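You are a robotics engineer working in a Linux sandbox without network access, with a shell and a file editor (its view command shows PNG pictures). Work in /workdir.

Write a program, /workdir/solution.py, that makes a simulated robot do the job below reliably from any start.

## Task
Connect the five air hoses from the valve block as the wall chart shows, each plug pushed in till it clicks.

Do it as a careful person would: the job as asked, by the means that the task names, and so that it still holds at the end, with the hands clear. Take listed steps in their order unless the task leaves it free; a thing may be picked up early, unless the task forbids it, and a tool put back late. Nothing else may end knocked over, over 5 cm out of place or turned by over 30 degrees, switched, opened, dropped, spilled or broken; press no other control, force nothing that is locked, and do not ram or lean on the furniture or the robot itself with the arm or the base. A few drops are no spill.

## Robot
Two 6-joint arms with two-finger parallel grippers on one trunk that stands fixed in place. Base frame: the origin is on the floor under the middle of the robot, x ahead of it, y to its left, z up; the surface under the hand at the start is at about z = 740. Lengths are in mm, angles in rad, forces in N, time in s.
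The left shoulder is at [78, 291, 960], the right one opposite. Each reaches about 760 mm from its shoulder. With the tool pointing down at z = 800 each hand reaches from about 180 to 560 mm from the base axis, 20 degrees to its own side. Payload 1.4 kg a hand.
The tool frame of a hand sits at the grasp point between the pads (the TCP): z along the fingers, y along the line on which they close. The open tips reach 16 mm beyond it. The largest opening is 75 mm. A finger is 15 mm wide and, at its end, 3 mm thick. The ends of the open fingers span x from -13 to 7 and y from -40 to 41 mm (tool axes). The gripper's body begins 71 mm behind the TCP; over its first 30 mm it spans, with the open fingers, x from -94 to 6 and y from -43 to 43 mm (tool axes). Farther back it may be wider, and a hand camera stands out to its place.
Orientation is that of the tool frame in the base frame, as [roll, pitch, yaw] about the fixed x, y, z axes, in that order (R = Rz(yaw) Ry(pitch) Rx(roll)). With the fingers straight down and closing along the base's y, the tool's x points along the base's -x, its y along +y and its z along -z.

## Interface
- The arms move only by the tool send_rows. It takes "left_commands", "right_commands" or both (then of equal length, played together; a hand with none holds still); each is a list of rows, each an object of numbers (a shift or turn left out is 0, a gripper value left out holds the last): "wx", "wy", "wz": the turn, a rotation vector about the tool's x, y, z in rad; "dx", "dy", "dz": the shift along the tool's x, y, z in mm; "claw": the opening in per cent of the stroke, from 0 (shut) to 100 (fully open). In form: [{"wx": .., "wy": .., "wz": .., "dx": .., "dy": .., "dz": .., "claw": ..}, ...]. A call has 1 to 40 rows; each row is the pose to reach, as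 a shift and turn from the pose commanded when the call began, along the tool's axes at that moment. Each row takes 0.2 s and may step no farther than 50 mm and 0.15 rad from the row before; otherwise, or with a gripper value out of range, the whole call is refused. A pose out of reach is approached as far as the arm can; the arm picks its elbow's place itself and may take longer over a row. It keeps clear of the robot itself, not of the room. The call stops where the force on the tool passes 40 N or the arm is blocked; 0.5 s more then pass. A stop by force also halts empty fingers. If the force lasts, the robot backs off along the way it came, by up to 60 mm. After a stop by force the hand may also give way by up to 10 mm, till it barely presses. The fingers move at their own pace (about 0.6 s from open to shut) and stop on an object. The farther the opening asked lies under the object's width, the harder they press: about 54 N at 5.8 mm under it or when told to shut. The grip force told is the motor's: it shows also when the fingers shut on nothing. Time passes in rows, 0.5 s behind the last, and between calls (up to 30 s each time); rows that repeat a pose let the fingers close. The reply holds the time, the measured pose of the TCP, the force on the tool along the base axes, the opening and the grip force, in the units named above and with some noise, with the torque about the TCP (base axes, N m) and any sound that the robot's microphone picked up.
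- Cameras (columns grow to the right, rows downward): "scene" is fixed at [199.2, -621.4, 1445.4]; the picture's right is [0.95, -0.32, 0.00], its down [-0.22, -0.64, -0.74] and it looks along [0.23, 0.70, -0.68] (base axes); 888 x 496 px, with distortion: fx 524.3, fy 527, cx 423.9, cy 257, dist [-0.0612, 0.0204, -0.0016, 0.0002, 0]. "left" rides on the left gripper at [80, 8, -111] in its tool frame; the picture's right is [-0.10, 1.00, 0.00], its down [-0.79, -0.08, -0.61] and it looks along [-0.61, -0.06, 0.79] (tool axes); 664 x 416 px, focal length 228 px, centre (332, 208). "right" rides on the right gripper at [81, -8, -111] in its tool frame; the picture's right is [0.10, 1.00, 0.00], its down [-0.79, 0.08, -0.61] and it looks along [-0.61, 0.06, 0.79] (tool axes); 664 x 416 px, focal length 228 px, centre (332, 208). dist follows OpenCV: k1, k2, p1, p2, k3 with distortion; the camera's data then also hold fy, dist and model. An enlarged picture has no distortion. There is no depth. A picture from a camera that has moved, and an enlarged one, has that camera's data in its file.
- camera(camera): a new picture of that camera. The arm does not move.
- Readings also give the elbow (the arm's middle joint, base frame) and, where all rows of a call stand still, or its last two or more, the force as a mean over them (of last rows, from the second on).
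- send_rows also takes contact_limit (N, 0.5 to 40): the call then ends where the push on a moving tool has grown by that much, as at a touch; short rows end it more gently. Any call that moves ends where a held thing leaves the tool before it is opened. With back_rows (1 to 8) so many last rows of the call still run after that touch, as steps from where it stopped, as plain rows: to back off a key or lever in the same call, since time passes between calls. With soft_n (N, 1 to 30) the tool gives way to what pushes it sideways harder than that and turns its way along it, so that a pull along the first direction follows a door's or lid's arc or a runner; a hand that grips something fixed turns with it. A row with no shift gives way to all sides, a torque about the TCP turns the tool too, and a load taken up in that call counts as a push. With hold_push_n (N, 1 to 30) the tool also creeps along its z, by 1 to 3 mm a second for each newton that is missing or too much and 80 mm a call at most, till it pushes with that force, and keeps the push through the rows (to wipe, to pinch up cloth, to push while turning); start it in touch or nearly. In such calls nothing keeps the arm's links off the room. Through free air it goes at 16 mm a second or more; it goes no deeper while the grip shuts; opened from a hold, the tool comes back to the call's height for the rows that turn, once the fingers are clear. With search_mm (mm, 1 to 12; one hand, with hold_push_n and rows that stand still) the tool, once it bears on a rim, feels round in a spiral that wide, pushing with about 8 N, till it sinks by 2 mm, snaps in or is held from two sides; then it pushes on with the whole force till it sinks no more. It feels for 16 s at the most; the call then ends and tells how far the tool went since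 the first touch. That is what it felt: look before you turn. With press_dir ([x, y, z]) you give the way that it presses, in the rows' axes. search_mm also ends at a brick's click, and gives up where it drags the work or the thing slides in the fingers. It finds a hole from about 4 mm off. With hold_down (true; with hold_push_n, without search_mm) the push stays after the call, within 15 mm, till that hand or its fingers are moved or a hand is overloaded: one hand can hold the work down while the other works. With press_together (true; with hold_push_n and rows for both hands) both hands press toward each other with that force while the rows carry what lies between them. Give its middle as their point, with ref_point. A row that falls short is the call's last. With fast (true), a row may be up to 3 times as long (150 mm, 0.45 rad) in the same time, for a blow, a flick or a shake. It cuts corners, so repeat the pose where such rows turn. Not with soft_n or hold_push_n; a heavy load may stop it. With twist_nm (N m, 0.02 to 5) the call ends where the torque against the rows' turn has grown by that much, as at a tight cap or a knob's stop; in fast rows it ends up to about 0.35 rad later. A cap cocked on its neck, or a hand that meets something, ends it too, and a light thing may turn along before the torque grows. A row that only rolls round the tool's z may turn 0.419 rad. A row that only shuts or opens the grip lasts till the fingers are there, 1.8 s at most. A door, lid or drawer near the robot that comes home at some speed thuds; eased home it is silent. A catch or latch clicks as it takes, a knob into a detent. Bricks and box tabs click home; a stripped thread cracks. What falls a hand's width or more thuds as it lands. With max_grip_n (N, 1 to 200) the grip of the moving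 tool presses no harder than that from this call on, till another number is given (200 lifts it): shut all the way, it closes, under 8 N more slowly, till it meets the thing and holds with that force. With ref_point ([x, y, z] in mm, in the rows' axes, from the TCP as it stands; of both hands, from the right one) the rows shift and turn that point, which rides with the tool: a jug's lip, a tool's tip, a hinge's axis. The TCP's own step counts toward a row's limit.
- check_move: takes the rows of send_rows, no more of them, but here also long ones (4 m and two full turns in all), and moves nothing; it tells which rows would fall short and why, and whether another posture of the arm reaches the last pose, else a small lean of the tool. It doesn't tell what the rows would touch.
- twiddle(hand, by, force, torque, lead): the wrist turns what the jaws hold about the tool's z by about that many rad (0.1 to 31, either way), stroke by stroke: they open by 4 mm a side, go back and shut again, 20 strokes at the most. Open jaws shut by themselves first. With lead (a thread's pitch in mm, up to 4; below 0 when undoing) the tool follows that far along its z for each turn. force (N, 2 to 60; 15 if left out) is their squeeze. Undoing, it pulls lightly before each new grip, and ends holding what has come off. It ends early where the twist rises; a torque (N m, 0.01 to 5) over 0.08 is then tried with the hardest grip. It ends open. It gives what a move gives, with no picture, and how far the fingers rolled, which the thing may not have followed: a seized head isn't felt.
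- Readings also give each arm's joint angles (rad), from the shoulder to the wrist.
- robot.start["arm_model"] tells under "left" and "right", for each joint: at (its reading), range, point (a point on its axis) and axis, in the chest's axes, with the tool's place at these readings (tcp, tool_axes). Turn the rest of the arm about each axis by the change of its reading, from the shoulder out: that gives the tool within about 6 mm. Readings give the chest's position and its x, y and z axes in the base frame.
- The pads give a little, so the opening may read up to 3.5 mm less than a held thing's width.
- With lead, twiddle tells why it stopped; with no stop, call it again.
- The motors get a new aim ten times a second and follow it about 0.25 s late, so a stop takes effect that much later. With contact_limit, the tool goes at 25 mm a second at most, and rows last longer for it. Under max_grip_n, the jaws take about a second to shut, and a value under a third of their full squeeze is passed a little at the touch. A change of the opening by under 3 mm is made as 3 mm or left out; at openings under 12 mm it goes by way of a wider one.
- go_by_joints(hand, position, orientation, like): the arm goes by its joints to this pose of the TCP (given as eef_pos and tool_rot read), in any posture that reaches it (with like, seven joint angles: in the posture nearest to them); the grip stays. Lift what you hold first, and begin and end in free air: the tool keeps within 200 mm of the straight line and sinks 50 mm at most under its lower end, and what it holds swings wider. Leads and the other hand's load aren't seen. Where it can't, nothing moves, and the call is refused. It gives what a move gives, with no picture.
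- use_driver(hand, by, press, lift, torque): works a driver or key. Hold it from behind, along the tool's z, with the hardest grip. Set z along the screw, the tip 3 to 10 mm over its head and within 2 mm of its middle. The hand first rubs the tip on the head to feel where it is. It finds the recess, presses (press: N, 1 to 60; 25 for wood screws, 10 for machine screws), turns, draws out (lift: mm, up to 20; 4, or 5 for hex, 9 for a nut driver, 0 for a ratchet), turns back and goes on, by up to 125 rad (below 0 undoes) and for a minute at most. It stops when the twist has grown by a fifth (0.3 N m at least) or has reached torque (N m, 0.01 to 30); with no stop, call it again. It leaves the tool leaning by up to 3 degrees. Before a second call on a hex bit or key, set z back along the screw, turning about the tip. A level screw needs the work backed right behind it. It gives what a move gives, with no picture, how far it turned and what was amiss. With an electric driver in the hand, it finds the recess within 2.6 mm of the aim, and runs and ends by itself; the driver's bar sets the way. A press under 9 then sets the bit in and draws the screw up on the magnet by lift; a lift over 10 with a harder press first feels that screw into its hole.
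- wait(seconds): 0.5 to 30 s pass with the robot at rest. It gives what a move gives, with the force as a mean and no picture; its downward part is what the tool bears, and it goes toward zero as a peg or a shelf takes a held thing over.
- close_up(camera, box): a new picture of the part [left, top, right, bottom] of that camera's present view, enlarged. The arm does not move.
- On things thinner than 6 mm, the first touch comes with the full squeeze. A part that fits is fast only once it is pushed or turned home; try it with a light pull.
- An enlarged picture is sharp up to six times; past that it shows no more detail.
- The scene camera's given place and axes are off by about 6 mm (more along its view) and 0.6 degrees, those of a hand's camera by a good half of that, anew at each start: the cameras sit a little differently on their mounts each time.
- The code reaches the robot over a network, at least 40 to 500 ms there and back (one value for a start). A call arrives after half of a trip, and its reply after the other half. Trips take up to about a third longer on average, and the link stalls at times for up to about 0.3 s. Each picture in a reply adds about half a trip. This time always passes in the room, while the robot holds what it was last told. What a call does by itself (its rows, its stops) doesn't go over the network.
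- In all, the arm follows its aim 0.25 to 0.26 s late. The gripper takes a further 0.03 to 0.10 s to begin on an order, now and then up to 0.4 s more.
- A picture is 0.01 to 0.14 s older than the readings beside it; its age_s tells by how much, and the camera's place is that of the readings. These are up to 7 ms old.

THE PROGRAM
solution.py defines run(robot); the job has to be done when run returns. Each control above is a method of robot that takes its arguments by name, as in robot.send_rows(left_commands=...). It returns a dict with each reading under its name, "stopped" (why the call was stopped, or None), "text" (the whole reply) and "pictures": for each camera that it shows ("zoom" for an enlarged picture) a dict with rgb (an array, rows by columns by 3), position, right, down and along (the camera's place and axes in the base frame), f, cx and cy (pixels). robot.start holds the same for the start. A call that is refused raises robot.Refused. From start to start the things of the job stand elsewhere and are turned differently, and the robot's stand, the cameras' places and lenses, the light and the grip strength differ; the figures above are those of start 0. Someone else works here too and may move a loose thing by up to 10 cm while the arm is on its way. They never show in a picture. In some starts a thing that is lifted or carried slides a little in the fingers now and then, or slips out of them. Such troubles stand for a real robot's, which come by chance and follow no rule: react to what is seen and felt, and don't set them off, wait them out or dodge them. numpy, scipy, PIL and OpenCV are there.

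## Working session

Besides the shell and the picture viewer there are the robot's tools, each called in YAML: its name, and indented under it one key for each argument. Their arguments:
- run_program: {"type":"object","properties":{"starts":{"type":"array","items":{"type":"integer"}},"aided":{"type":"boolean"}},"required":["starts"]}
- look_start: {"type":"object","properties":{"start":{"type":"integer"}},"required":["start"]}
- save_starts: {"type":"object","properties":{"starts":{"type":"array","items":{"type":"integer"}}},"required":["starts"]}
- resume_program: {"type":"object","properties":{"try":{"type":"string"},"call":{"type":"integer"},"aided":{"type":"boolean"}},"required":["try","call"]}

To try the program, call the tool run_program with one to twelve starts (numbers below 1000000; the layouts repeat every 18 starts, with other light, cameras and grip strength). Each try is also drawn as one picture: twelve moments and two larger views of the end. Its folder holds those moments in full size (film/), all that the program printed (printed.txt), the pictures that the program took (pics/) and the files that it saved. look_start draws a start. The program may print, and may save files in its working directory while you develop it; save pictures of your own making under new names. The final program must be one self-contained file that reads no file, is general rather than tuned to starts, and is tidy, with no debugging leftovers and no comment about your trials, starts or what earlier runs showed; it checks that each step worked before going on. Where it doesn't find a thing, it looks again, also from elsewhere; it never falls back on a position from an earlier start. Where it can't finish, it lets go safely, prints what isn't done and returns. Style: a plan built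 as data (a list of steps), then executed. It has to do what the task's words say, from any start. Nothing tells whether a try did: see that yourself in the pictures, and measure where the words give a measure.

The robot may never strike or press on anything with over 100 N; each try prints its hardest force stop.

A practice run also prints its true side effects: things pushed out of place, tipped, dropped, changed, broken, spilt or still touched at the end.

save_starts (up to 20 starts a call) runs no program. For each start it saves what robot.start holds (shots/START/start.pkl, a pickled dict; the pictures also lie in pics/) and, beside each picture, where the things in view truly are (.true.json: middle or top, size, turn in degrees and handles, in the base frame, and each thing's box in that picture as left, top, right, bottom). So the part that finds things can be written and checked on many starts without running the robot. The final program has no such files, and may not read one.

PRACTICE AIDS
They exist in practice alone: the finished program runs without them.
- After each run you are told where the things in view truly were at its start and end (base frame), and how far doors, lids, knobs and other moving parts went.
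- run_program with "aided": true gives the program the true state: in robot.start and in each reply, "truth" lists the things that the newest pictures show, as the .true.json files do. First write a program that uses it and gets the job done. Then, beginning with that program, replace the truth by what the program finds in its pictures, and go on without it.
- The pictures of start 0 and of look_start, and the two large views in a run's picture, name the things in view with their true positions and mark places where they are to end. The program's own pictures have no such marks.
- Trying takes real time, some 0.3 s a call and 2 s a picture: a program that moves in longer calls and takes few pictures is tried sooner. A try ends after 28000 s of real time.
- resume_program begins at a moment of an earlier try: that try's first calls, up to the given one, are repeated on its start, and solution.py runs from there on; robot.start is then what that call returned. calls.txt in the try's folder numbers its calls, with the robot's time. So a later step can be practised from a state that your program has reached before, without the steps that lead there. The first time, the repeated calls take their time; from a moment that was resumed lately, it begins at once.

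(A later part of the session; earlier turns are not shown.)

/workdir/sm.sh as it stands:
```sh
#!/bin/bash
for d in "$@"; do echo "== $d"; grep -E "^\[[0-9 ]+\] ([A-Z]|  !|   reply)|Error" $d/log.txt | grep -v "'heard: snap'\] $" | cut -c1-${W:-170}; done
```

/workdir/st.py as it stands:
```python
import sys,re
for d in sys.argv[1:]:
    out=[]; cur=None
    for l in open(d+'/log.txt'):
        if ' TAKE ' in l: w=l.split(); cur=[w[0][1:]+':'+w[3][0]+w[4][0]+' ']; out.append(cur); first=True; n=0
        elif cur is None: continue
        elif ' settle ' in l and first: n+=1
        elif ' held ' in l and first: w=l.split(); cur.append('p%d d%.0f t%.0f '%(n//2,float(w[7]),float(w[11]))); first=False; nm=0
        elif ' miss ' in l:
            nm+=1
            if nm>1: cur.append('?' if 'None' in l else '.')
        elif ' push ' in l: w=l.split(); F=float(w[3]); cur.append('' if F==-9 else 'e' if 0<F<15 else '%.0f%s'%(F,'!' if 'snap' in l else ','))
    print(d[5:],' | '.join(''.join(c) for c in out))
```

```bash
cd /workdir; ./sm.sh runs/022_start* | grep -vE "DONE|STEP|! take_up|! see_held|PLAN|TAKE|REST|CAL" | sed 's/  */ /g'; python st.py runs/022_start*
```

```text
== runs/022_start0
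[103 174] ! connect Setback the blue plug is no longer where it was 
[110 184] ! connect Setback the left arm has no clear way to the place 
[111 190] ! put_down Setback the left arm does not reach the place 
[231 417] reply send_rows ["left hand out of reach, approached as far as the arm can: row 15 (row 15: the arm would meet the robot's body; short by 8.0 mm and 0.0 rad)
[232 417] ! connect Setback the white plug is no longer where it was 
[234 421] reply send_rows ["left hand out of reach, approached as far as the arm can: row 1 (row 1: the arm would meet the robot's body; short by 9.0 mm and 0.0 rad)"]
[267 489] reply send_rows ['stopped in row 20 (left hand): the force on the tool passed its limit at 40 N (the readings are from after the stop); the commanded pose is
[267 489] ! send_batch Setback the left arm stopped in row 20 (left hand): the force on the tool passed its limit at 40 N (the readings are from after the stop); the co
[267 489] ! connect Setback the left arm stopped in row 20 (left hand): the force on the tool passed its limit at 40 N (the readings are from after the stop); the comma
[442 822] reply send_rows ["right hand out of reach, approached as far as the arm can: row 20 (row 20: the arm would meet the robot's body; short by 15.0 mm and 0.0 ra
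[444 824] reply send_rows ["right hand out of reach, approached as far as the arm can: row 1 (row 1: the arm would meet the robot's body; short by 7.0 mm and 0.017 rad
[448 832] reply send_rows ["right hand out of reach, approached as far as the arm can: row 18 (row 18: the arm would meet the robot's body; short by 5.0 mm and 0.0 rad
[470 865] ! connect Setback the fingers do not hold the green plug, or not alone 
[472 870] reply send_rows ['right hand out of reach, approached as far as the arm can: row 11 (row 11: joint 4 at its end (1 is at the shoulder); short by 4.0 mm and 0
[472 870] ! park Setback the right arm has no clear way to the place 
[472 870] ! park Setback the right arm has no clear way to the place 
[472 870] ! connect Setback the right arm has no clear way to the place 
[472 870] ! park Setback the right arm has no clear way to the place 
[472 870] ! park Setback the right arm has no clear way to the place 
[472 870] ! connect Setback the right arm has no clear way to the place 
[472 870] ! park Setback the right arm has no clear way to the place 
[472 870] ! park Setback the right arm has no clear way to the place 
[472 870] ! connect Setback the right arm has no clear way to the place 
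[472 870] ! park Setback the right arm has no clear way to the place 
[472 870] ! park Setback the right arm has no clear way to the place 
[472 870] ! connect Setback the right arm has no clear way to the place 
[472 870] ! park Setback the right arm has no clear way to the place 
[472 870] ! park Setback the right arm has no clear way to the place 
[472 870] ! connect Setback the right arm has no clear way to the place 
[472 870] ! park Setback the right arm has no clear way to the place 
[472 870] ! park Setback the right arm has no clear way to the place 
[472 870] ! inspect Setback the right arm has no clear way to the place 
[472 870] ! park Setback the right arm has no clear way to the place 
[472 870] ! park Setback the right arm has no clear way to the place 
[472 870] ! inspect Setback the right arm has no clear way to the place 
[472 870] ! park Setback the right arm has no clear way to the place 
[472 870] ! park Setback the right arm has no clear way to the place 
[472 870] ! connect Setback the right arm has no clear way to the place 
[472 870] ! park Setback the right arm has no clear way to the place 
[472 870] ! park Setback the right arm has no clear way to the place 
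[472 870] ! connect Setback the right arm has no clear way to the place 
[472 870] ! park Setback the right arm has no clear way to the place 
[472 870] ! park Setback the right arm has no clear way to the place 
[472 870] ! connect Setback the right arm has no clear way to the place 
[472 870] ! park Setback the right arm has no clear way to the place 
[472 870] ! park Setback the right arm has no clear way to the place 
[472 870] ! connect Setback the right arm has no clear way to the place 
[472 870] ! park Setback the right arm has no clear way to the place 
[472 870] ! park Setback the right arm has no clear way to the place 
[472 870] ! connect Setback the right arm has no clear way to the place 
[472 870] ! park Setback the right arm has no clear way to the place 
[472 870] ! park Setback the right arm has no clear way to the place 
[472 870] ! connect Setback the right arm has no clear way to the place 
[472 870] ! park Setback the right arm has no clear way to the place 
[472 870] ! park Setback the right arm has no clear way to the place 
[472 870] ! inspect Setback the right arm has no clear way to the place 
[472 870] ! park Setback the right arm has no clear way to the place 
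[472 870] ! park Setback the right arm has no clear way to the place 
[472 870] ! inspect Setback the right arm has no clear way to the place 
[472 870] ! park Setback the right arm has no clear way to the place 
[472 870] ! park Setback the right arm has no clear way to the place 
[472 870] ! connect Setback the right arm has no clear way to the place 
[472 870] ! park Setback the right arm has no clear way to the place 
[472 870] ! park Setback the right arm has no clear way to the place 
[472 870] ! connect Setback the right arm has no clear way to the place 
[472 870] ! park Setback the right arm has no clear way to the place 
[472 870] ! park Setback the right arm has no clear way to the place 
[472 870] ! connect Setback the right arm has no clear way to the place 
[472 870] ! park Setback the right arm has no clear way to the place 
[472 870] ! park Setback the right arm has no clear way to the place 
[472 870] ! connect Setback the right arm has no clear way to the place 
[472 870] ! park Setback the right arm has no clear way to the place 
[472 870] ! park Setback the right arm has no clear way to the place 
[472 870] ! connect Setback the right arm has no clear way to the place 
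[472 870] ! park Setback the right arm has no clear way to the place 
[472 870] ! park Setback the right arm has no clear way to the place 
[472 870] ! connect Setback the right arm has no clear way to the place 
[472 870] ! park Setback the right arm has no clear way to the place 
[472 870] ! park Setback the right arm has no clear way to the place 
[472 870] ! inspect Setback the right arm has no clear way to the place 
[472 870] ! park Setback the right arm has no clear way to the place 
[472 870] ! park Setback the right arm has no clear way to the place 
[472 870] ! inspect Setback the right arm has no clear way to the place 
[472 870] ! park Setback the right arm has no clear way to the place 
[472 870] ! park Setback the right arm has no clear way to the place 
[472 870] ! park Setback the right arm has no clear way to the place 
[472 870] ! park Setback the right arm has no clear way to the place 
[472 870] ! park Setback the right arm has no clear way to the place 
[472 870] ! park Setback the right arm has no clear way to the place 
[472 870] ! park Setback the right arm has no clear way to the place 
[472 870] END cpu 138
== runs/022_start10
[110 130] ! connect Setback the right arm has no clear way to the place 
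[111 164] ! put_down Setback the right arm does not reach the place 
[115 164] ! connect Setback the right arm has no clear way to the place 
[116 170] ! put_down Setback the right arm does not reach the place 
[432 739] INSPECT [0, 1, 2, 3, 4, 5, 6, 7, 8, 9]
[432 739] END cpu 153
== runs/022_start14
[181 289] reply send_rows ['heard: snap', 'stopped in row 10 (left hand): the arm was blocked; the commanded pose is now the measured one'] STOPPED
[181 289] ! send_batch Setback the left arm stopped in row 10 (left hand): the arm was blocked; the commanded pose is now the measured one 
[230 379] ! put_down Setback the left arm does not reach the place 
[230 379] ! connect Setback the left arm does not reach the place 
[230 379] ! park Setback the left arm has no clear way to the place 
[230 379] ! park Setback the left arm has no clear way to the place 
[230 379] ! connect Setback the left arm has no clear way to the place 
[230 379] ! park Setback the left arm has no clear way to the place 
[230 379] ! park Setback the left arm has no clear way to the place 
[230 379] ! connect Setback the left arm has no clear way to the place 
[230 379] ! park Setback the left arm has no clear way to the place 
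[230 379] ! park Setback the left arm has no clear way to the place 
[230 379] ! connect Setback the left arm has no clear way to the place 
[230 379] ! park Setback the left arm has no clear way to the place 
[230 379] ! park Setback the left arm has no clear way to the place 
[230 379] ! connect Setback the left arm has no clear way to the place 
[230 379] ! park Setback the left arm has no clear way to the place 
[230 379] ! park Setback the left arm has no clear way to the place 
[230 379] ! connect Setback the left arm has no clear way to the place 
[230 379] ! park Setback the left arm has no clear way to the place 
[230 379] ! park Setback the left arm has no clear way to the place 
[230 379] ! connect Setback the left arm has no clear way to the place 
[230 379] ! park Setback the left arm has no clear way to the place 
[230 379] ! park Setback the left arm has no clear way to the place 
[230 379] ! connect Setback the left arm has no clear way to the place 
[230 379] ! park Setback the left arm has no clear way to the place 
[230 379] ! park Setback the left arm has no clear way to the place 
[230 379] ! connect Setback the left arm has no clear way to the place 
[230 379] ! park Setback the left arm has no clear way to the place 
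[230 379] ! park Setback the left arm has no clear way to the place 
[230 379] ! connect Setback the left arm has no clear way to the place 
[230 379] ! park Setback the left arm has no clear way to the place 
[230 379] ! park Setback the left arm has no clear way to the place 
[230 379] ! connect Setback the left arm has no clear way to the place 
[230 379] ! park Setback the left arm has no clear way to the place 
[230 379] ! park Setback the left arm has no clear way to the place 
[230 379] ! connect Setback the left arm has no clear way to the place 
[230 379] ! park Setback the left arm has no clear way to the place 
[230 379] ! park Setback the left arm has no clear way to the place 
[230 379] ! connect Setback the left arm has no clear way to the place 
[230 379] ! park Setback the left arm has no clear way to the place 
[230 379] ! park Setback the left arm has no clear way to the place 
[230 379] ! connect Setback the left arm has no clear way to the place 
[230 379] ! park Setback the left arm has no clear way to the place 
[230 379] ! park Setback the left arm has no clear way to the place 
[230 379] ! connect Setback the left arm has no clear way to the place 
[230 379] ! park Setback the left arm has no clear way to the place 
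[230 379] ! park Setback the left arm has no clear way to the place 
[230 379] ! connect Setback the left arm has no clear way to the place 
[230 379] ! park Setback the left arm has no clear way to the place 
[230 379] ! park Setback the left arm has no clear way to the place 
[230 379] ! connect Setback the left arm has no clear way to the place 
[230 379] ! park Setback the left arm has no clear way to the place 
[230 379] ! park Setback the left arm has no clear way to the place 
[230 379] ! connect Setback the left arm has no clear way to the place 
[230 379] ! park Setback the left arm has no clear way to the place 
[230 379] ! park Setback the left arm has no clear way to the place 
[230 379] ! connect Setback the left arm has no clear way to the place 
[230 379] ! park Setback the left arm has no clear way to the place 
[230 379] ! park Setback the left arm has no clear way to the place 
[230 379] ! connect Setback the left arm has no clear way to the place 
[230 379] ! park Setback the left arm has no clear way to the place 
[230 379] ! park Setback the left arm has no clear way to the place 
[230 379] ! connect Setback the left arm has no clear way to the place 
[230 379] ! park Setback the left arm has no clear way to the place 
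[230 379] ! park Setback the left arm has no clear way to the place 
[230 379] ! connect Setback the left arm has no clear way to the place 
[230 379] ! park Setback the left arm has no clear way to the place 
[230 379] ! park Setback the left arm has no clear way to the place 
[230 379] ! connect Setback the left arm has no clear way to the place 
[230 379] ! park Setback the left arm has no clear way to the place 
[230 379] ! park Setback the left arm has no clear way to the place 
[230 379] ! connect Setback the left arm has no clear way to the place 
[230 379] ! park Setback the left arm has no clear way to the place 
[230 379] ! park Setback the left arm has no clear way to the place 
[230 379] ! connect Setback the left arm has no clear way to the place 
[230 379] ! park Setback the left arm has no clear way to the place 
[230 379] ! park Setback the left arm has no clear way to the place 
[230 379] ! connect Setback the left arm has no clear way to the place 
[230 379] ! park Setback the left arm has no clear way to the place 
[230 379] ! park Setback the left arm has no clear way to the place 
[230 379] ! connect Setback the left arm has no clear way to the place 
[230 379] ! park Setback the left arm has no clear way to the place 
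[230 379] ! park Setback the left arm has no clear way to the place 
[230 379] ! connect Setback the left arm has no clear way to the place 
[230 379] ! park Setback the left arm has no clear way to the place 
[230 379] ! park Setback the left arm has no clear way to the place 
[230 379] ! connect Setback the left arm has no clear way to the place 
[230 379] ! park Setback the left arm has no clear way to the place 
[230 379] ! park Setback the left arm has no clear way to the place 
[230 379] ! connect Setback the left arm has no clear way to the place 
[230 379] ! park Setback the left arm has no clear way to the place 
[230 379] ! park Setback the left arm has no clear way to the place 
[230 379] ! connect Setback the left arm has no clear way to the place 
[230 379] ! park Setback the left arm has no clear way to the place 
[230 379] ! park Setback the left arm has no clear way to the place 
[230 379] ! connect Setback the left arm has no clear way to the place 
[230 379] ! park Setback the left arm has no clear way to the place 
[230 379] ! park Setback the left arm has no clear way to the place 
[230 379] ! connect Setback the left arm has no clear way to the place 
[230 379] ! park Setback the left arm has no clear way to the place 
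[230 379] ! park Setback the left arm has no clear way to the place 
< truncated lines 204-1352 >
... 358] ! park Setback the right arm has no clear way to the place 
[214 358] ! park Setback the right arm has no clear way to the place 
[214 358] ! connect Setback the right arm has no clear way to the place 
[214 358] ! park Setback the right arm has no clear way to the place 
[214 358] ! park Setback the right arm has no clear way to the place 
[214 358] ! connect Setback the right arm has no clear way to the place 
[214 358] ! park Setback the right arm has no clear way to the place 
[214 358] ! park Setback the right arm has no clear way to the place 
[214 358] ! connect Setback the right arm has no clear way to the place 
[214 358] ! park Setback the right arm has no clear way to the place 
[214 358] ! park Setback the right arm has no clear way to the place 
[214 358] ! connect Setback the right arm has no clear way to the place 
[214 358] ! park Setback the right arm has no clear way to the place 
[214 358] ! park Setback the right arm has no clear way to the place 
[214 358] ! connect Setback the right arm has no clear way to the place 
[214 358] ! park Setback the right arm has no clear way to the place 
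[214 358] ! park Setback the right arm has no clear way to the place 
[214 358] ! connect Setback the right arm has no clear way to the place 
[214 358] ! park Setback the right arm has no clear way to the place 
[214 358] ! park Setback the right arm has no clear way to the place 
[214 358] ! connect Setback the right arm has no clear way to the place 
[214 358] ! park Setback the right arm has no clear way to the place 
[214 358] ! park Setback the right arm has no clear way to the place 
[214 358] ! connect Setback the right arm has no clear way to the place 
[214 358] ! park Setback the right arm has no clear way to the place 
[214 358] ! park Setback the right arm has no clear way to the place 
[214 358] ! connect Setback the right arm has no clear way to the place 
[214 358] ! park Setback the right arm has no clear way to the place 
[214 358] ! park Setback the right arm has no clear way to the place 
[214 358] ! connect Setback the right arm has no clear way to the place 
[214 358] ! park Setback the right arm has no clear way to the place 
[214 358] ! park Setback the right arm has no clear way to the place 
[214 358] ! connect Setback the right arm has no clear way to the place 
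[214 358] ! park Setback the right arm has no clear way to the place 
[214 358] ! park Setback the right arm has no clear way to the place 
[214 358] ! connect Setback the right arm has no clear way to the place 
[214 358] ! park Setback the right arm has no clear way to the place 
[214 358] ! park Setback the right arm has no clear way to the place 
[214 358] ! connect Setback the right arm has no clear way to the place 
[214 358] ! park Setback the right arm has no clear way to the place 
[214 358] ! park Setback the right arm has no clear way to the place 
[214 358] ! inspect Setback the right arm has no clear way to the place 
[214 358] ! park Setback the right arm has no clear way to the place 
[214 358] ! park Setback the right arm has no clear way to the place 
[214 358] ! inspect Setback the right arm has no clear way to the place 
[214 358] ! park Setback the right arm has no clear way to the place 
[214 358] ! park Setback the right arm has no clear way to the place 
[214 358] ! connect Setback the right arm has no clear way to the place 
[214 358] ! park Setback the right arm has no clear way to the place 
[214 358] ! park Setback the right arm has no clear way to the place 
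[214 358] ! connect Setback the right arm has no clear way to the place 
[214 358] ! park Setback the right arm has no clear way to the place 
[214 358] ! park Setback the right arm has no clear way to the place 
[214 358] ! connect Setback the right arm has no clear way to the place 
[214 358] ! park Setback the right arm has no clear way to the place 
[214 358] ! park Setback the right arm has no clear way to the place 
[214 358] ! connect Setback the right arm has no clear way to the place 
[214 358] ! park Setback the right arm has no clear way to the place 
[214 358] ! park Setback the right arm has no clear way to the place 
[214 358] ! connect Setback the right arm has no clear way to the place 
[214 358] ! park Setback the right arm has no clear way to the place 
[214 358] ! park Setback the right arm has no clear way to the place 
[214 358] ! connect Setback the right arm has no clear way to the place 
[214 358] ! park Setback the right arm has no clear way to the place 
[214 358] ! park Setback the right arm has no clear way to the place 
[214 358] ! connect Setback the right arm has no clear way to the place 
[214 358] ! park Setback the right arm has no clear way to the place 
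[214 358] ! park Setback the right arm has no clear way to the place 
[214 358] ! connect Setback the right arm has no clear way to the place 
[214 358] ! park Setback the right arm has no clear way to the place 
[214 358] ! park Setback the right arm has no clear way to the place 
[214 358] ! connect Setback the right arm has no clear way to the place 
[214 358] ! park Setback the right arm has no clear way to the place 
[214 358] ! park Setback the right arm has no clear way to the place 
[214 358] ! connect Setback the right arm has no clear way to the place 
[214 358] ! park Setback the right arm has no clear way to the place 
[214 358] ! park Setback the right arm has no clear way to the place 
[214 358] ! connect Setback the right arm has no clear way to the place 
[214 358] ! park Setback the right arm has no clear way to the place 
[214 358] ! park Setback the right arm has no clear way to the place 
[214 358] ! connect Setback the right arm has no clear way to the place 
[214 358] ! park Setback the right arm has no clear way to the place 
[214 358] ! park Setback the right arm has no clear way to the place 
[214 358] ! connect Setback the right arm has no clear way to the place 
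[214 358] ! park Setback the right arm has no clear way to the place 
[214 358] ! park Setback the right arm has no clear way to the place 
[214 358] ! connect Setback the right arm has no clear way to the place 
[214 358] ! park Setback the right arm has no clear way to the place 
[214 358] ! park Setback the right arm has no clear way to the place 
[214 358] ! connect Setback the right arm has no clear way to the place 
[214 358] ! park Setback the right arm has no clear way to the place 
[214 358] ! park Setback the right arm has no clear way to the place 
[214 358] ! connect Setback the right arm has no clear way to the place 
[214 358] ! park Setback the right arm has no clear way to the place 
[214 358] ! park Setback the right arm has no clear way to the place 
[214 358] ! connect Setback the right arm has no clear way to the place 
[214 358] ! park Setback the right arm has no clear way to the place 
[214 358] ! park Setback the right arm has no clear way to the place 
[214 358] ! connect Setback the right arm has no clear way to the place 
[214 358] ! park Setback the right arm has no clear way to the place 
[214 358] ! park Setback the right arm has no clear way to the place 
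[214 358] ! connect Setback the right arm has no clear way to the place 
[214 358] ! park Setback the right arm has no clear way to the place 
[214 358] ! park Setback the right arm has no clear way to the place 
[214 358] ! connect Setback the right arm has no clear way to the place 
[214 358] ! park Setback the right arm has no clear way to the place 
[214 358] ! park Setback the right arm has no clear way to the place 
[214 358] ! connect Setback the right arm has no clear way to the place 
[214 358] ! park Setback the right arm has no clear way to the place 
[214 358] ! park Setback the right arm has no clear way to the place 
[214 358] ! connect Setback the right arm has no clear way to the place 
[214 358] ! park Setback the right arm has no clear way to the place 
[214 358] ! park Setback the right arm has no clear way to the place 
[214 358] ! connect Setback the right arm has no clear way to the place 
[214 358] ! park Setback the right arm has no clear way to the place 
[214 358] ! park Setback the right arm has no clear way to the place 
[214 358] ! connect Setback the right arm has no clear way to the place 
[214 358] ! park Setback the right arm has no clear way to the place 
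[214 358] ! park Setback the right arm has no clear way to the place 
[214 358] ! connect Setback the right arm has no clear way to the place 
[214 358] ! park Setback the right arm has no clear way to the place 
[214 358] ! park Setback the right arm has no clear way to the place 
[214 358] ! connect Setback the right arm has no clear way to the place 
[214 358] ! park Setback the right arm has no clear way to the place 
[214 358] ! park Setback the right arm has no clear way to the place 
[214 358] ! connect Setback the right arm has no clear way to the place 
[214 358] ! park Setback the right arm has no clear way to the place 
[214 358] ! park Setback the right arm has no clear way to the place 
[214 358] ! connect Setback the right arm has no clear way to the place 
[214 358] ! park Setback the right arm has no clear way to the place 
[214 358] ! park Setback the right arm has no clear way to the place 
[214 358] ! connect Setback the right arm has no clear way to the place 
[214 358] ! park Setback the right arm has no clear way to the place 
[214 358] ! park Setback the right arm has no clear way to the place 
[214 358] ! connect Setback the right arm has no clear way to the place 
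[214 358] ! park Setback the right arm has no clear way to the place 
[214 358] ! park Setback the right arm has no clear way to the place 
[214 358] ! connect Setback the right arm has no clear way to the place 
[214 358] ! park Setback the right arm has no clear way to the place 
[214 358] ! park Setback the right arm has no clear way to the place 
[214 358] ! connect Setback the right arm has no clear way to the place 
[214 358] ! park Setback the right arm has no clear way to the place 
[214 358] ! park Setback the right arm has no clear way to the place 
[214 358] ! connect Setback the right arm has no clear way to the place 
[214 358] ! park Setback the right arm has no clear way to the place 
[214 358] ! park Setback the right arm has no clear way to the place 
[214 358] ! connect Setback the right arm has no clear way to the place 
[214 358] ! park Setback the right arm has no clear way to the place 
[214 358] ! park Setback the right arm has no clear way to the place 
[214 358] ! connect Setback the right arm has no clear way to the place 
[214 358] ! park Setback the right arm has no clear way to the place 
[214 358] ! park Setback the right arm has no clear way to the place 
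[214 358] ! connect Setback the right arm has no clear way to the place 
[214 358] ! park Setback the right arm has no clear way to the place 
[214 358] ! park Setback the right arm has no clear way to the place 
[214 358] ! connect Setback the right arm has no clear way to the place 
[214 358] ! park Setback the right arm has no clear way to the place 
[214 358] ! park Setback the right arm has no clear way to the place 
[214 358] ! connect Setback the right arm has no clear way to the place 
[214 358] ! park Setback the right arm has no clear way to the place 
[214 358] ! park Setback the right arm has no clear way to the place 
[214 358] ! connect Setback the right arm has no clear way to the place 
[214 358] ! park Setback the right arm has no clear way to the place 
[214 358] ! park Setback the right arm has no clear way to the place 
[214 358] ! connect Setback the right arm has no clear way to the place 
[214 358] ! park Setback the right arm has no clear way to the place 
[214 358] ! park Setback the right arm has no clear way to the place 
[214 358] ! connect Setback the right arm has no clear way to the place 
[214 358] ! park Setback the right arm has no clear way to the place 
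[214 358] ! park Setback the right arm has no clear way to the place 
[214 358] ! connect Setback the right arm has no clear way to the place 
[214 358] ! park Setback the right arm has no clear way to the place 
[214 358] ! park Setback the right arm has no clear way to the place 
[214 358] ! inspect Setback the right arm has no clear way to the place 
[214 358] ! park Setback the right arm has no clear way to the place 
[214 358] ! park Setback the right arm has no clear way to the place 
[214 358] ! inspect Setback the right arm has no clear way to the place 
[214 358] ! park Setback the right arm has no clear way to the place 
[214 358] ! park Setback the right arm has no clear way to the place 
[214 358] ! park Setback the right arm has no clear way to the place 
[214 358] ! park Setback the right arm has no clear way to the place 
[214 358] ! park Setback the right arm has no clear way to the place 
[214 358] ! park Setback the right arm has no clear way to the place 
[214 358] ! park Setback the right arm has no clear way to the place 
[214 358] END cpu 156
022_start0 94:lb  | 110:lb  | 115:rb p1 d8 t-0  | 134:lb p2 d7 t30 .e22! | 167:lb p1 d4 t30 .e22! | 195:rw p2 d7 t30 ..e22! | 230:lw  | 239:rw p1 d7 t31 .e22! | 266:ly  | 275:ly p1 d7 t30 .e22! | 300:ly p2 d5 t31 ..e22! | 336:lr p2 d7 t30 ..e22! | 367:lr p1 d7 t30 .e22! | 392:lg p1 d3 t15  | 413:rg p1 d6 t30 ..e22! | 441:rg 
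022_start10 110:rb  | 115:rb  | 120:rb p1 d5 t0  | 140:lb p1 d6 t31 ..e22! | 168:lb p2 d8 t29 .e22! | 210:lw p1 d7 t28 .e22! | 237:rw p1 d6 t30 .e22! | 262:ly p1 d6 t30 ......e22! | 296:ry p1 d11 t28 .e22! | 321:rr p1 d6 t30 .e22! | 345:lr p1 d7 t29 ..e22! | 374:rg p1 d7 t30 .e22! | 397:rg p1 d7 t30 .e22!
022_start14 106:lb p2 d7 t30 ..e22! | 142:ly p1 d7 t30  | 162:lb p1 d7 t30 ..e22,23! | 190:lw p1 d7 t33 ..e22! | 217:lw p1 d7 t15 
022_start16 87:rb p1 d8 t14  | 107:rw p1 d7 t30 .e22! | 131:rw p1 d7 t29 ..e22,23! | 159:lb p2 d6 t30 ..e22! | 192:lb p1 d7 t30 ..e22,23! | 222:ry p1 d8 t30 .e22! | 248:ry p1 d8 t31 .e.e22! | 275:rr p1 d7 t30 .e22,23! | 300:rr  | 329:rr  | 356:rr  | 392:rr 
022_start3 108:lw p1 d7 t31 ..e22! | 139:rw p1 d8 t30 .e22! | 164:rb p1 d8 t30 ..e22! | 191:rb p1 d8 t15  | 211:lb p1 d8 t32 ?e..e22! | 240:ly p1 d7 t30 .e22,23! | 267:ly p1 d6 t30 ....e22! | 298:rr p1 d8 t29 ..e22! | 326:lr p2 d7 t30 .e22! | 358:lg p1 d6 t30 ..e22! | 384:rg p1 d7 t30 .e22!
022_start4 116:lw p1 d6 t30 ..e22! | 142:rb p1 d-8 t179  | 162:rw p1 d7 t30 .e22,23! | 188:rb p1 d7 t30 .e22! | 212:rb p1 d8 t15  | 232:lb p1 d7 t29 ..e22! | 258:lr p2 d7 t30 .e22! | 289:lr p1 d7 t30 ..e22! | 316:ry p2 d7 t31 .e22! | 346:ry p1 d8 t30 .e.e22! | 374:rg p2 d7 t30 .e22! | 407:rg p1 d7 t31 ..e22!
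022_start8 107:lw  | 118:lw  | 133:lb p3 d4 t31  | 169:lb p1 d7 t31 .e22! | 209:lb p1 d8 t31 .e22! | 236:ry p1 d7 t31 .e22! | 260:ry  | 275:ry 
022_start9 103:rb  | 113:rb  | 119:rb  | 124:rb  | 129:rb  | 134:rb  | 139:lb p1 d7 t31 ..e22! | 165:rg p1 d6 t33 ..e22! | 193:rg p1 d7 t29 .e22!
```

```bash
cd /workdir && ls && wc -l src/*.py && cat src/p1*.py src/p2_arm.py
```

```text
__pycache__
base.py
dev.py
ed.py
geo.py
harness.py
hooks.py
kin.py
lg.sh
model.py
mont.py
old
pics
rs.py
runs
shots
sm.sh
solution.py
src
st.py
start0
sv.py
t1.py
t2.py
t3.py
t4.py
t5.py
v
  173 src/p1_geometry.py
  218 src/p2_arm.py
   88 src/p2b_path.py
  181 src/p3_rack.py
  215 src/p4_plugs.py
   87 src/p5_setup.py
  202 src/p6_hand.py
  295 src/p7_job.py
 1459 total
"""Connect five air hoses between the valve block and the ports that the wall chart names.

All planning is done in the rack's frame: its origin lies on the table under the middle valve's
socket, x points into the rack, y to the left and z up. Lengths are in mm and forces in N.
"""
import contextlib
import itertools
from dataclasses import dataclass, replace

import cv2
import numpy as np
from scipy.optimize import least_squares, linear_sum_assignment
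from scipy.spatial import cKDTree
from scipy.spatial.transform import Rotation

X, Y, Z = np.eye(3)

# The rack and the chart behind it.
SOCKETS = np.array([[0.0, y, 42.0] for y in (300, 170, 72, 36, 0, -36, -72, -150, -228, -306)])
VALVES = (2, 3, 4, 5, 6)
PORTS = (0, 1, 7, 8, 9)
RING_INNER, RING_OUTER = 5.5, 8.5
LABEL_RISE = 20.5
CHART_ROWS = np.array([[150.5, 0.0, 292.0 - 37.6 * row] for row in range(5)])
BAR_LEFT, BAR_RIGHT, BAR_HEIGHT = 125.1, -65.3, 19.0
CHART_VALVE_Y, CHART_PORT_Y = 159.5, -130.0
HUES = {"red": 0.0, "yellow": 48.0, "green": 135.0, "blue": 220.0}
COLOURS = (*HUES, "white")

# A plug, measured along its axis from its rear end.
COLLAR_END, SLEEVE_END, SHOULDER_END, PLUG_LENGTH = 6.0, 24.0, 31.7, 44.6
SLEEVE_MIDDLE = (COLLAR_END + SLEEVE_END) / 2
COLLAR_RADIUS, PLUG_RADIUS, NOSE_RADIUS = 4.95, 6.65, 2.95
NOSE_LENGTH = PLUG_LENGTH - SHOULDER_END
HOSE_LENGTH = 408.0
ENTRY_FORCE, CLICK_FORCES, TEST_PULL = 12.0, (21.5, 23.0, 26.0), 9.0

# The gripper, in tool axes. The heel is the fingertips' corner on the camera's side.
STROKE = 75.0
HEEL, TOE = np.array([[6.0, 0.0, 16.0], [-6.5, 0.0, 16.0]])

# What the hands keep clear of, as lower and upper corners: the rack's plate, blocks, coils and
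# knobs, the wall and the things beside the rack; and, in the base frame, the robot's own stand.
ROOM_BOXES = np.array([[(-7, -350, 0), (110, 350, 8)], [(0, -340, 0), (110, 340, 74)],
                       [(8, -92, 0), (110, 92, 95)], [(18, -330, 0), (110, -130, 102)],
                       [(145, -900, 0), (400, 900, 900)], [(-170, -900, 0), (150, -430, 170)],
                       [(-60, 450, 0), (150, 900, 170)]], float)
STAND = np.array([(-200, -430, 788), (160, 430, 862)], float)


class Setback(Exception):
    """A step did not work out; it may be tried again."""


# ---------------------------------------------------------------- geometry

def unit(vector):
    return vector / np.linalg.norm(vector, axis=-1, keepdims=True)


def turn(rotation_vector):
    return cv2.Rodrigues(np.array(rotation_vector, float))[0]


def turn_of(matrix):
    return cv2.Rodrigues(np.ascontiguousarray(matrix))[0].ravel()


def frame(position, axes):
    result = np.eye(4)
    result[:3, :3], result[:3, 3] = axes, position
    return result


def inverse(pose):
    return frame(-pose[:3, :3].T @ pose[:3, 3], pose[:3, :3].T)


def carry(pose, points):
    return np.asarray(points, float) @ pose[:3, :3].T + pose[:3, 3]


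def shifted(pose, shift):
    return frame(pose[:3, 3] + shift, pose[:3, :3])


def between(first, last, share):
    step = inverse(first) @ last
    return first @ frame(share * step[:3, 3], turn(share * turn_of(step[:3, :3])))


def attitude(yaw, tilt, roll=0.0):
    """Tool axes, from degrees: the fingers hang down, lean ahead by tilt and face along yaw."""
    lean = Rotation.from_euler("ZXY", [yaw, roll, -tilt], degrees=True)
    return lean.as_matrix() @ np.diag([-1.0, 1.0, -1.0])


def grid(centre, across, down, half_width, half_height, pitch):
    """Points of a plane patch, as rows by columns by 3."""
    columns = np.arange(-round(half_width / pitch), round(half_width / pitch) + 1) * pitch
    rows = np.arange(-round(half_height / pitch), round(half_height / pitch) + 1) * pitch
    return centre + columns[None, :, None] * across + rows[:, None, None] * down


def gripper_parts(opening):
    """Corner points of the two fingers and of the gripper's body, in tool axes."""
    outline = [(6, 16, 3), (-6.5, 16, 3), (6, -8, 8), (-28, -8, 8), (6, -50, 22),
               (-50, -32, 16), (-70, -45, 22), (-97, -52, 22), (6, -71, 22)]
    fingers = [np.array([(x, side * (opening / 2 + share * thickness), z)
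                         for x, z, thickness in outline for share in (0, 1)]) for side in (-1, 1)]
    body = np.array(list(itertools.product((-94, 6), (-43, 43), (-71, -110))), float)
    return [*fingers, body]


def hand_points(opening):
    """Points along the edges of the fingers, the gripper's body and its camera, in tool axes."""
    *fingers, body = gripper_parts(opening)
    camera = np.array(list(itertools.product((58, 108), (-32, 32), (-98, -145))), float)
    edges = [(finger[first], finger[last]) for finger in fingers for inner in (0, 1)
             for chain in ((1, 5, 9, 17), (1, 3, 7, 11, 13, 15, 9))
             for first, last in itertools.pairwise(np.array(chain) - inner)]
    edges += [(box[first], box[last]) for box in (body, camera)
              for first, last in ((0, 2), (2, 6), (6, 4), (4, 0), (1, 3), (5, 7))]
    return np.linspace(*np.swapaxes(edges, 0, 1), 12).reshape(-1, 3)


def gap_to_boxes(points, boxes):
    outside = np.maximum(boxes[:, 0] - points[:, None], points[:, None] - boxes[:, 1])
    return (np.linalg.norm(np.maximum(outside, 0), axis=-1)
            + np.minimum(outside.max(axis=-1), 0)).min()


class View:
    """A hand camera's picture together with the camera's place in the rack's frame."""

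    def __init__(self, picture, joints, camera, gripper):
        self.rgb = picture["rgb"].astype(np.float32)
        self.focal = picture["f"]
        self.centre = np.array([picture["cx"], picture["cy"]]) - 0.5
        self.joints = joints
        self.camera = camera
        self.free = np.ones(self.rgb.shape[:2], np.float32)
        for part in gripper:
            cv2.fillConvexPoly(self.free, cv2.convexHull(self.project(part).astype(np.int32)), 0)

    @property
    def eye(self):
        return self.camera[:3, 3]

    def project(self, points):
        local = carry(inverse(self.camera), points)
        return local[..., :2] / np.maximum(local[..., 2:], 1.0) * self.focal + self.centre

    def bearings(self, pixels):
        """Unit rays through the pixels, in the camera's own axes."""
        flat = (np.asarray(pixels, float) - self.centre) / self.focal
        return unit(np.concatenate([flat, np.ones_like(flat[..., :1])], axis=-1))

    def bearing_of(self, points):
        return unit(carry(inverse(self.camera), points))

    def sample(self, points, image=None):
        """The picture at a rows by columns array of points."""
        pixels = self.project(points).astype(np.float32)
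        return cv2.remap(self.rgb if image is None else image, pixels, None, cv2.INTER_LINEAR)

    def shows(self, points):
        return self.sample(points, self.free) > 0.99

    def pixel_size(self, point, normal):
        """The longest stretch of a plane that one pixel covers there."""
        sight = point - self.eye
        return (sight @ self.camera[:3, 2]) / self.focal / max(abs(unit(sight) @ normal), 0.01)


# ---------------------------------------------------------------- the arms

class Chain:
    """An arm's kinematics as its motors report them, in the robot's base frame."""

    USED = [0, 1, 3, 4, 5, 6]

    def __init__(self, start, hand):
        model = start["arm_model"][hand]
        chest = np.array(start["chest position"], float)
        self.zero = np.array(model["at"])[self.USED]
        self.limits = np.array(model["range"])[self.USED]
        self.points = np.array(model["point"])[self.USED] + chest
        self.axes = unit(np.array(model["axis"])[self.USED])
        tool_axes = Rotation.from_matrix(np.array(model["tool_axes"]).T).as_matrix()
        self.tool = frame(np.array(model["tcp"]) + chest, tool_axes)

    def forward(self, joints):
        """The tool's pose, and a point on each joint's axis with that axis."""
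        axes, shift = np.eye(3), np.zeros(3)
        points, directions = np.empty((6, 3)), np.empty((6, 3))
        for index, (point, axis) in enumerate(zip(self.points, self.axes)):
            points[index], directions[index] = axes @ point + shift, axes @ axis
            axes = axes @ turn(axis * (joints[index] - self.zero[index]))
            shift = points[index] - axes @ point
        return frame(shift, axes) @ self.tool, points, directions

    def pose(self, joints):
        return self.forward(joints)[0]

    def solve(self, pose, joints=None):
        """Joint angles for a pose, whatever their limits; None if it is out of reach."""
        if joints is None:
            joints = self.guess(pose)
        for _ in range(40):
            now, points, axes = self.forward(joints)
            miss = np.r_[pose[:3, 3] - now[:3, 3], 200 * turn_of(pose[:3, :3] @ now[:3, :3].T)]
            if np.linalg.norm(miss) < 0.02:
                return joints
            slopes = np.hstack([np.cross(axes, now[:3, 3] - points), 200 * axes])
            step = np.linalg.solve(slopes @ slopes.T + 9 * np.eye(6), slopes @ miss)
            joints = joints + step / max(1.0, np.abs(step).max() / 0.5)
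        return None

    def guess(self, pose):
        wrist = carry(pose @ inverse(self.tool), self.points[5]) - self.points[0]
        heading = np.arctan2(wrist[1], wrist[0])
        joints = np.array([heading * self.axes[0, 2], 0.4, 1.8, 0.8, 1.57, 0.0])
        now, _, axes = self.forward(joints)
        joints[5] = turn_of(pose[:3, :3] @ now[:3, :3].T) @ axes[5]
        return joints

    def margin(self, joints):
        """How far the joints are from their nearest limit; below zero if they cannot be had."""
        if joints is None:
            return -1.0
        return np.minimum(joints - self.limits[:, 0], self.limits[:, 1] - joints).min()


class Arm:
    """One arm with its camera: where it truly is in the rack's frame, and how it is moved."""

    STIFFNESS = np.array([80.0, 80.0, 80.0, 10.0, 10.0, 10.0]) * 1000
    MID_JOINTS = np.array([0.5, 0.5, 1.7, 0.7, 1.6, 0.4])
    # The unknown errors: the joints' offsets and gains, the shoulder's shift and turn, the
    # camera's shift and turn, and the gripper's shift.
    USUAL = np.r_[[0.0] * 12, -500, 0, -740, [0.0] * 12]
    SPREAD = np.r_[[0.04] * 6, [0.012] * 6, 200, 200, 15, 0.02, 0.03, 0.05,
                   [3.0] * 3, [0.006] * 3, [3.0] * 3]

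    def __init__(self, robot, hand):
        self.robot, self.hand = robot, hand
        self.side = 1 if hand == "left" else -1
        self.chain = Chain(robot.start, hand)
        self.errors = self.USUAL.copy()
        self.sightings, self.fingertips = [], []
        self.boxes, self.stand = ROOM_BOXES, STAND + 15 * X
        self.take(robot.start)
        self.command, self.command_known = self.reading, True
        picture = robot.start["pictures"][hand]
        axes = np.array([picture["right"], picture["down"], picture["along"]]).T
        camera = frame(picture["position"], Rotation.from_matrix(axes).as_matrix())
        self.mount = inverse(self.reading) @ camera
        self.lens = picture

    def take(self, reply):
        axes = Rotation.from_euler("xyz", reply[f"{self.hand}_tool_rot"]).as_matrix()
        rough = np.array(reply[f"{self.hand}_joint angles"])[Chain.USED]
        self.reply = reply
        self.reading = frame(reply[f"{self.hand}_eef_pos"], axes)
        self.opening = reply[f"{self.hand}_width"]
        exact = self.chain.solve(self.reading, rough)
        self.joints = rough if exact is None else exact

    # Where the arm truly is.

    def base(self, errors=None):
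        errors = self.errors if errors is None else errors
        axes, shoulder = turn(errors[15:18]), self.chain.points[0]
        return frame(shoulder + errors[12:15] - axes @ shoulder, axes)

    def tool_at(self, joints, errors=None):
        errors = self.errors if errors is None else errors
        true_joints = joints + errors[:6] + errors[6:12] * (joints - self.MID_JOINTS)
        return self.base(errors) @ self.chain.pose(true_joints) @ frame(errors[24:], np.eye(3))

    def camera_mount(self, errors=None):
        errors = self.errors if errors is None else errors
        return shifted(self.mount, errors[18:21]) @ frame(0, turn(errors[21:24]))

    @property
    def tool(self):
        return self.tool_at(self.joints)

    def joints_for(self, pose, near=None):
        pose = inverse(self.base()) @ pose @ frame(-self.errors[24:], np.eye(3))
        true_joints = self.chain.solve(pose, near)
        if true_joints is None:
            return None
        offsets, gains = self.errors[:6], self.errors[6:12]
        return (true_joints - offsets + gains * self.MID_JOINTS) / (1 + gains)

    def margin(self, pose):
        return self.chain.margin(self.joints_for(pose))

    def misses(self, errors):
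        """By how many milliradians each landmark lies beside where the camera saw it."""
        mount = self.camera_mount(errors)
        parts = [unit(carry(inverse(self.tool_at(joints, errors) @ mount), points)) - bearings
                 for joints, points, bearings in self.sightings]
        parts += [unit(carry(inverse(mount), points)) - bearings
                  for points, bearings in self.fingertips]
        return 1000 * np.vstack(parts)

    def calibrate(self):
        """Fit the arm's errors to all the landmarks that it has seen."""
        def residuals(scaled):
            misses = self.misses(self.USUAL + scaled * self.SPREAD).ravel() / 1.5
            return np.r_[misses / (1 + (misses / 2) ** 2) ** 0.25, scaled]

        fit = least_squares(residuals, (self.errors - self.USUAL) / self.SPREAD, ftol=1e-4)
        self.errors = self.USUAL + fit.x * self.SPREAD

    # Pictures.

    def look(self, at=None, zoom=1.0):
        """A picture of the whole view, or an enlarged one round a point."""
        tool = self.tool
        camera = tool @ self.camera_mount()
        if at is None:
            reply = self.robot.camera(camera=self.hand)
        else:
            size = np.array(self.lens["rgb"].shape[1::-1])
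            half = size / zoom / 2
            middle = np.clip(View(self.lens, None, camera, []).project(at), half, size - half)
            box = [int(round(edge)) for edge in (*(middle - half), *(middle + half))]
            reply = self.robot.close_up(camera=self.hand, box=box)
        picture = reply["pictures"][self.hand if at is None else "zoom"]
        gripper = [carry(tool, part) for part in gripper_parts(self.opening)]
        return View(picture, self.joints, camera, gripper)

    # Motion.

    def send(self, commands, opening=None, pace=45.0):
        """Run through poses given as the motors read them; a stop on the way is a setback."""
        poses = []
        for last, command in zip([self.command, *commands], commands):
            step = inverse(last) @ command
            count = max(np.linalg.norm(step[:3, 3]) / pace,
                        np.linalg.norm(turn_of(step[:3, :3])) / 0.14, 1)
            shares = np.linspace(0, 1, int(np.ceil(count)) + 1)[1:-1]
            poses += [between(last, command, share) for share in shares] + [command]
        for first in range(0, len(poses), 40):
            self.send_batch(poses[first:first + 40], opening)

    def send_batch(self, poses, opening):
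        names = ("dx", "dy", "dz", "wx", "wy", "wz")
        claw = {} if opening is None else {"claw": 100 * opening / STROKE}
        steps = (inverse(self.command) @ pose for pose in poses)
        rows = [dict(zip(names, map(float, (*step[:3, 3], *turn_of(step[:3, :3])))), **claw)
                for step in steps]
        self.take(self.robot.send_rows(**{f"{self.hand}_commands": rows}))
        if self.reply["stopped"]:
            self.command, self.command_known = self.reading, False
            raise Setback(f"the {self.hand} arm {self.reply['stopped']}")
        self.command = poses[-1]

    def follow(self, path, opening=None, pace=45.0):
        self.send([self.chain.pose(joints) for joints in path], opening, pace)

    def grip(self, opening):
        self.send([self.command], opening)

    def lead(self):
        """How far the motors' aims lie ahead of the joints."""
        aims = self.chain.solve(self.command, self.joints)
        return np.zeros(6) if aims is None else aims - self.joints

    def reachable_joints(self, pose):
        joints = self.joints_for(pose, self.joints)
        if self.chain.margin(joints) < 0:
            raise Setback(f"the {self.hand} arm does not reach the place")
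        return joints

    def glide(self, pose, pace=15.0):
        """Go straight to a pose nearby."""
        self.follow([self.reachable_joints(pose)], pace=pace)

    def settle(self, pose, tolerance=0.7, tries=4, pace=10.0):
        """Go straight to a pose nearby and make up for what the soft joints fall short."""
        joints = self.reachable_joints(pose)
        for attempt in range(tries):
            step = (joints - self.joints) * (1.0 if attempt < 2 else 0.7)
            self.follow([self.joints + np.clip(self.lead(), -0.04, 0.04) + step], pace=pace)
            if np.linalg.norm(self.tool[:3, 3] - pose[:3, 3]) < tolerance:
                break
```

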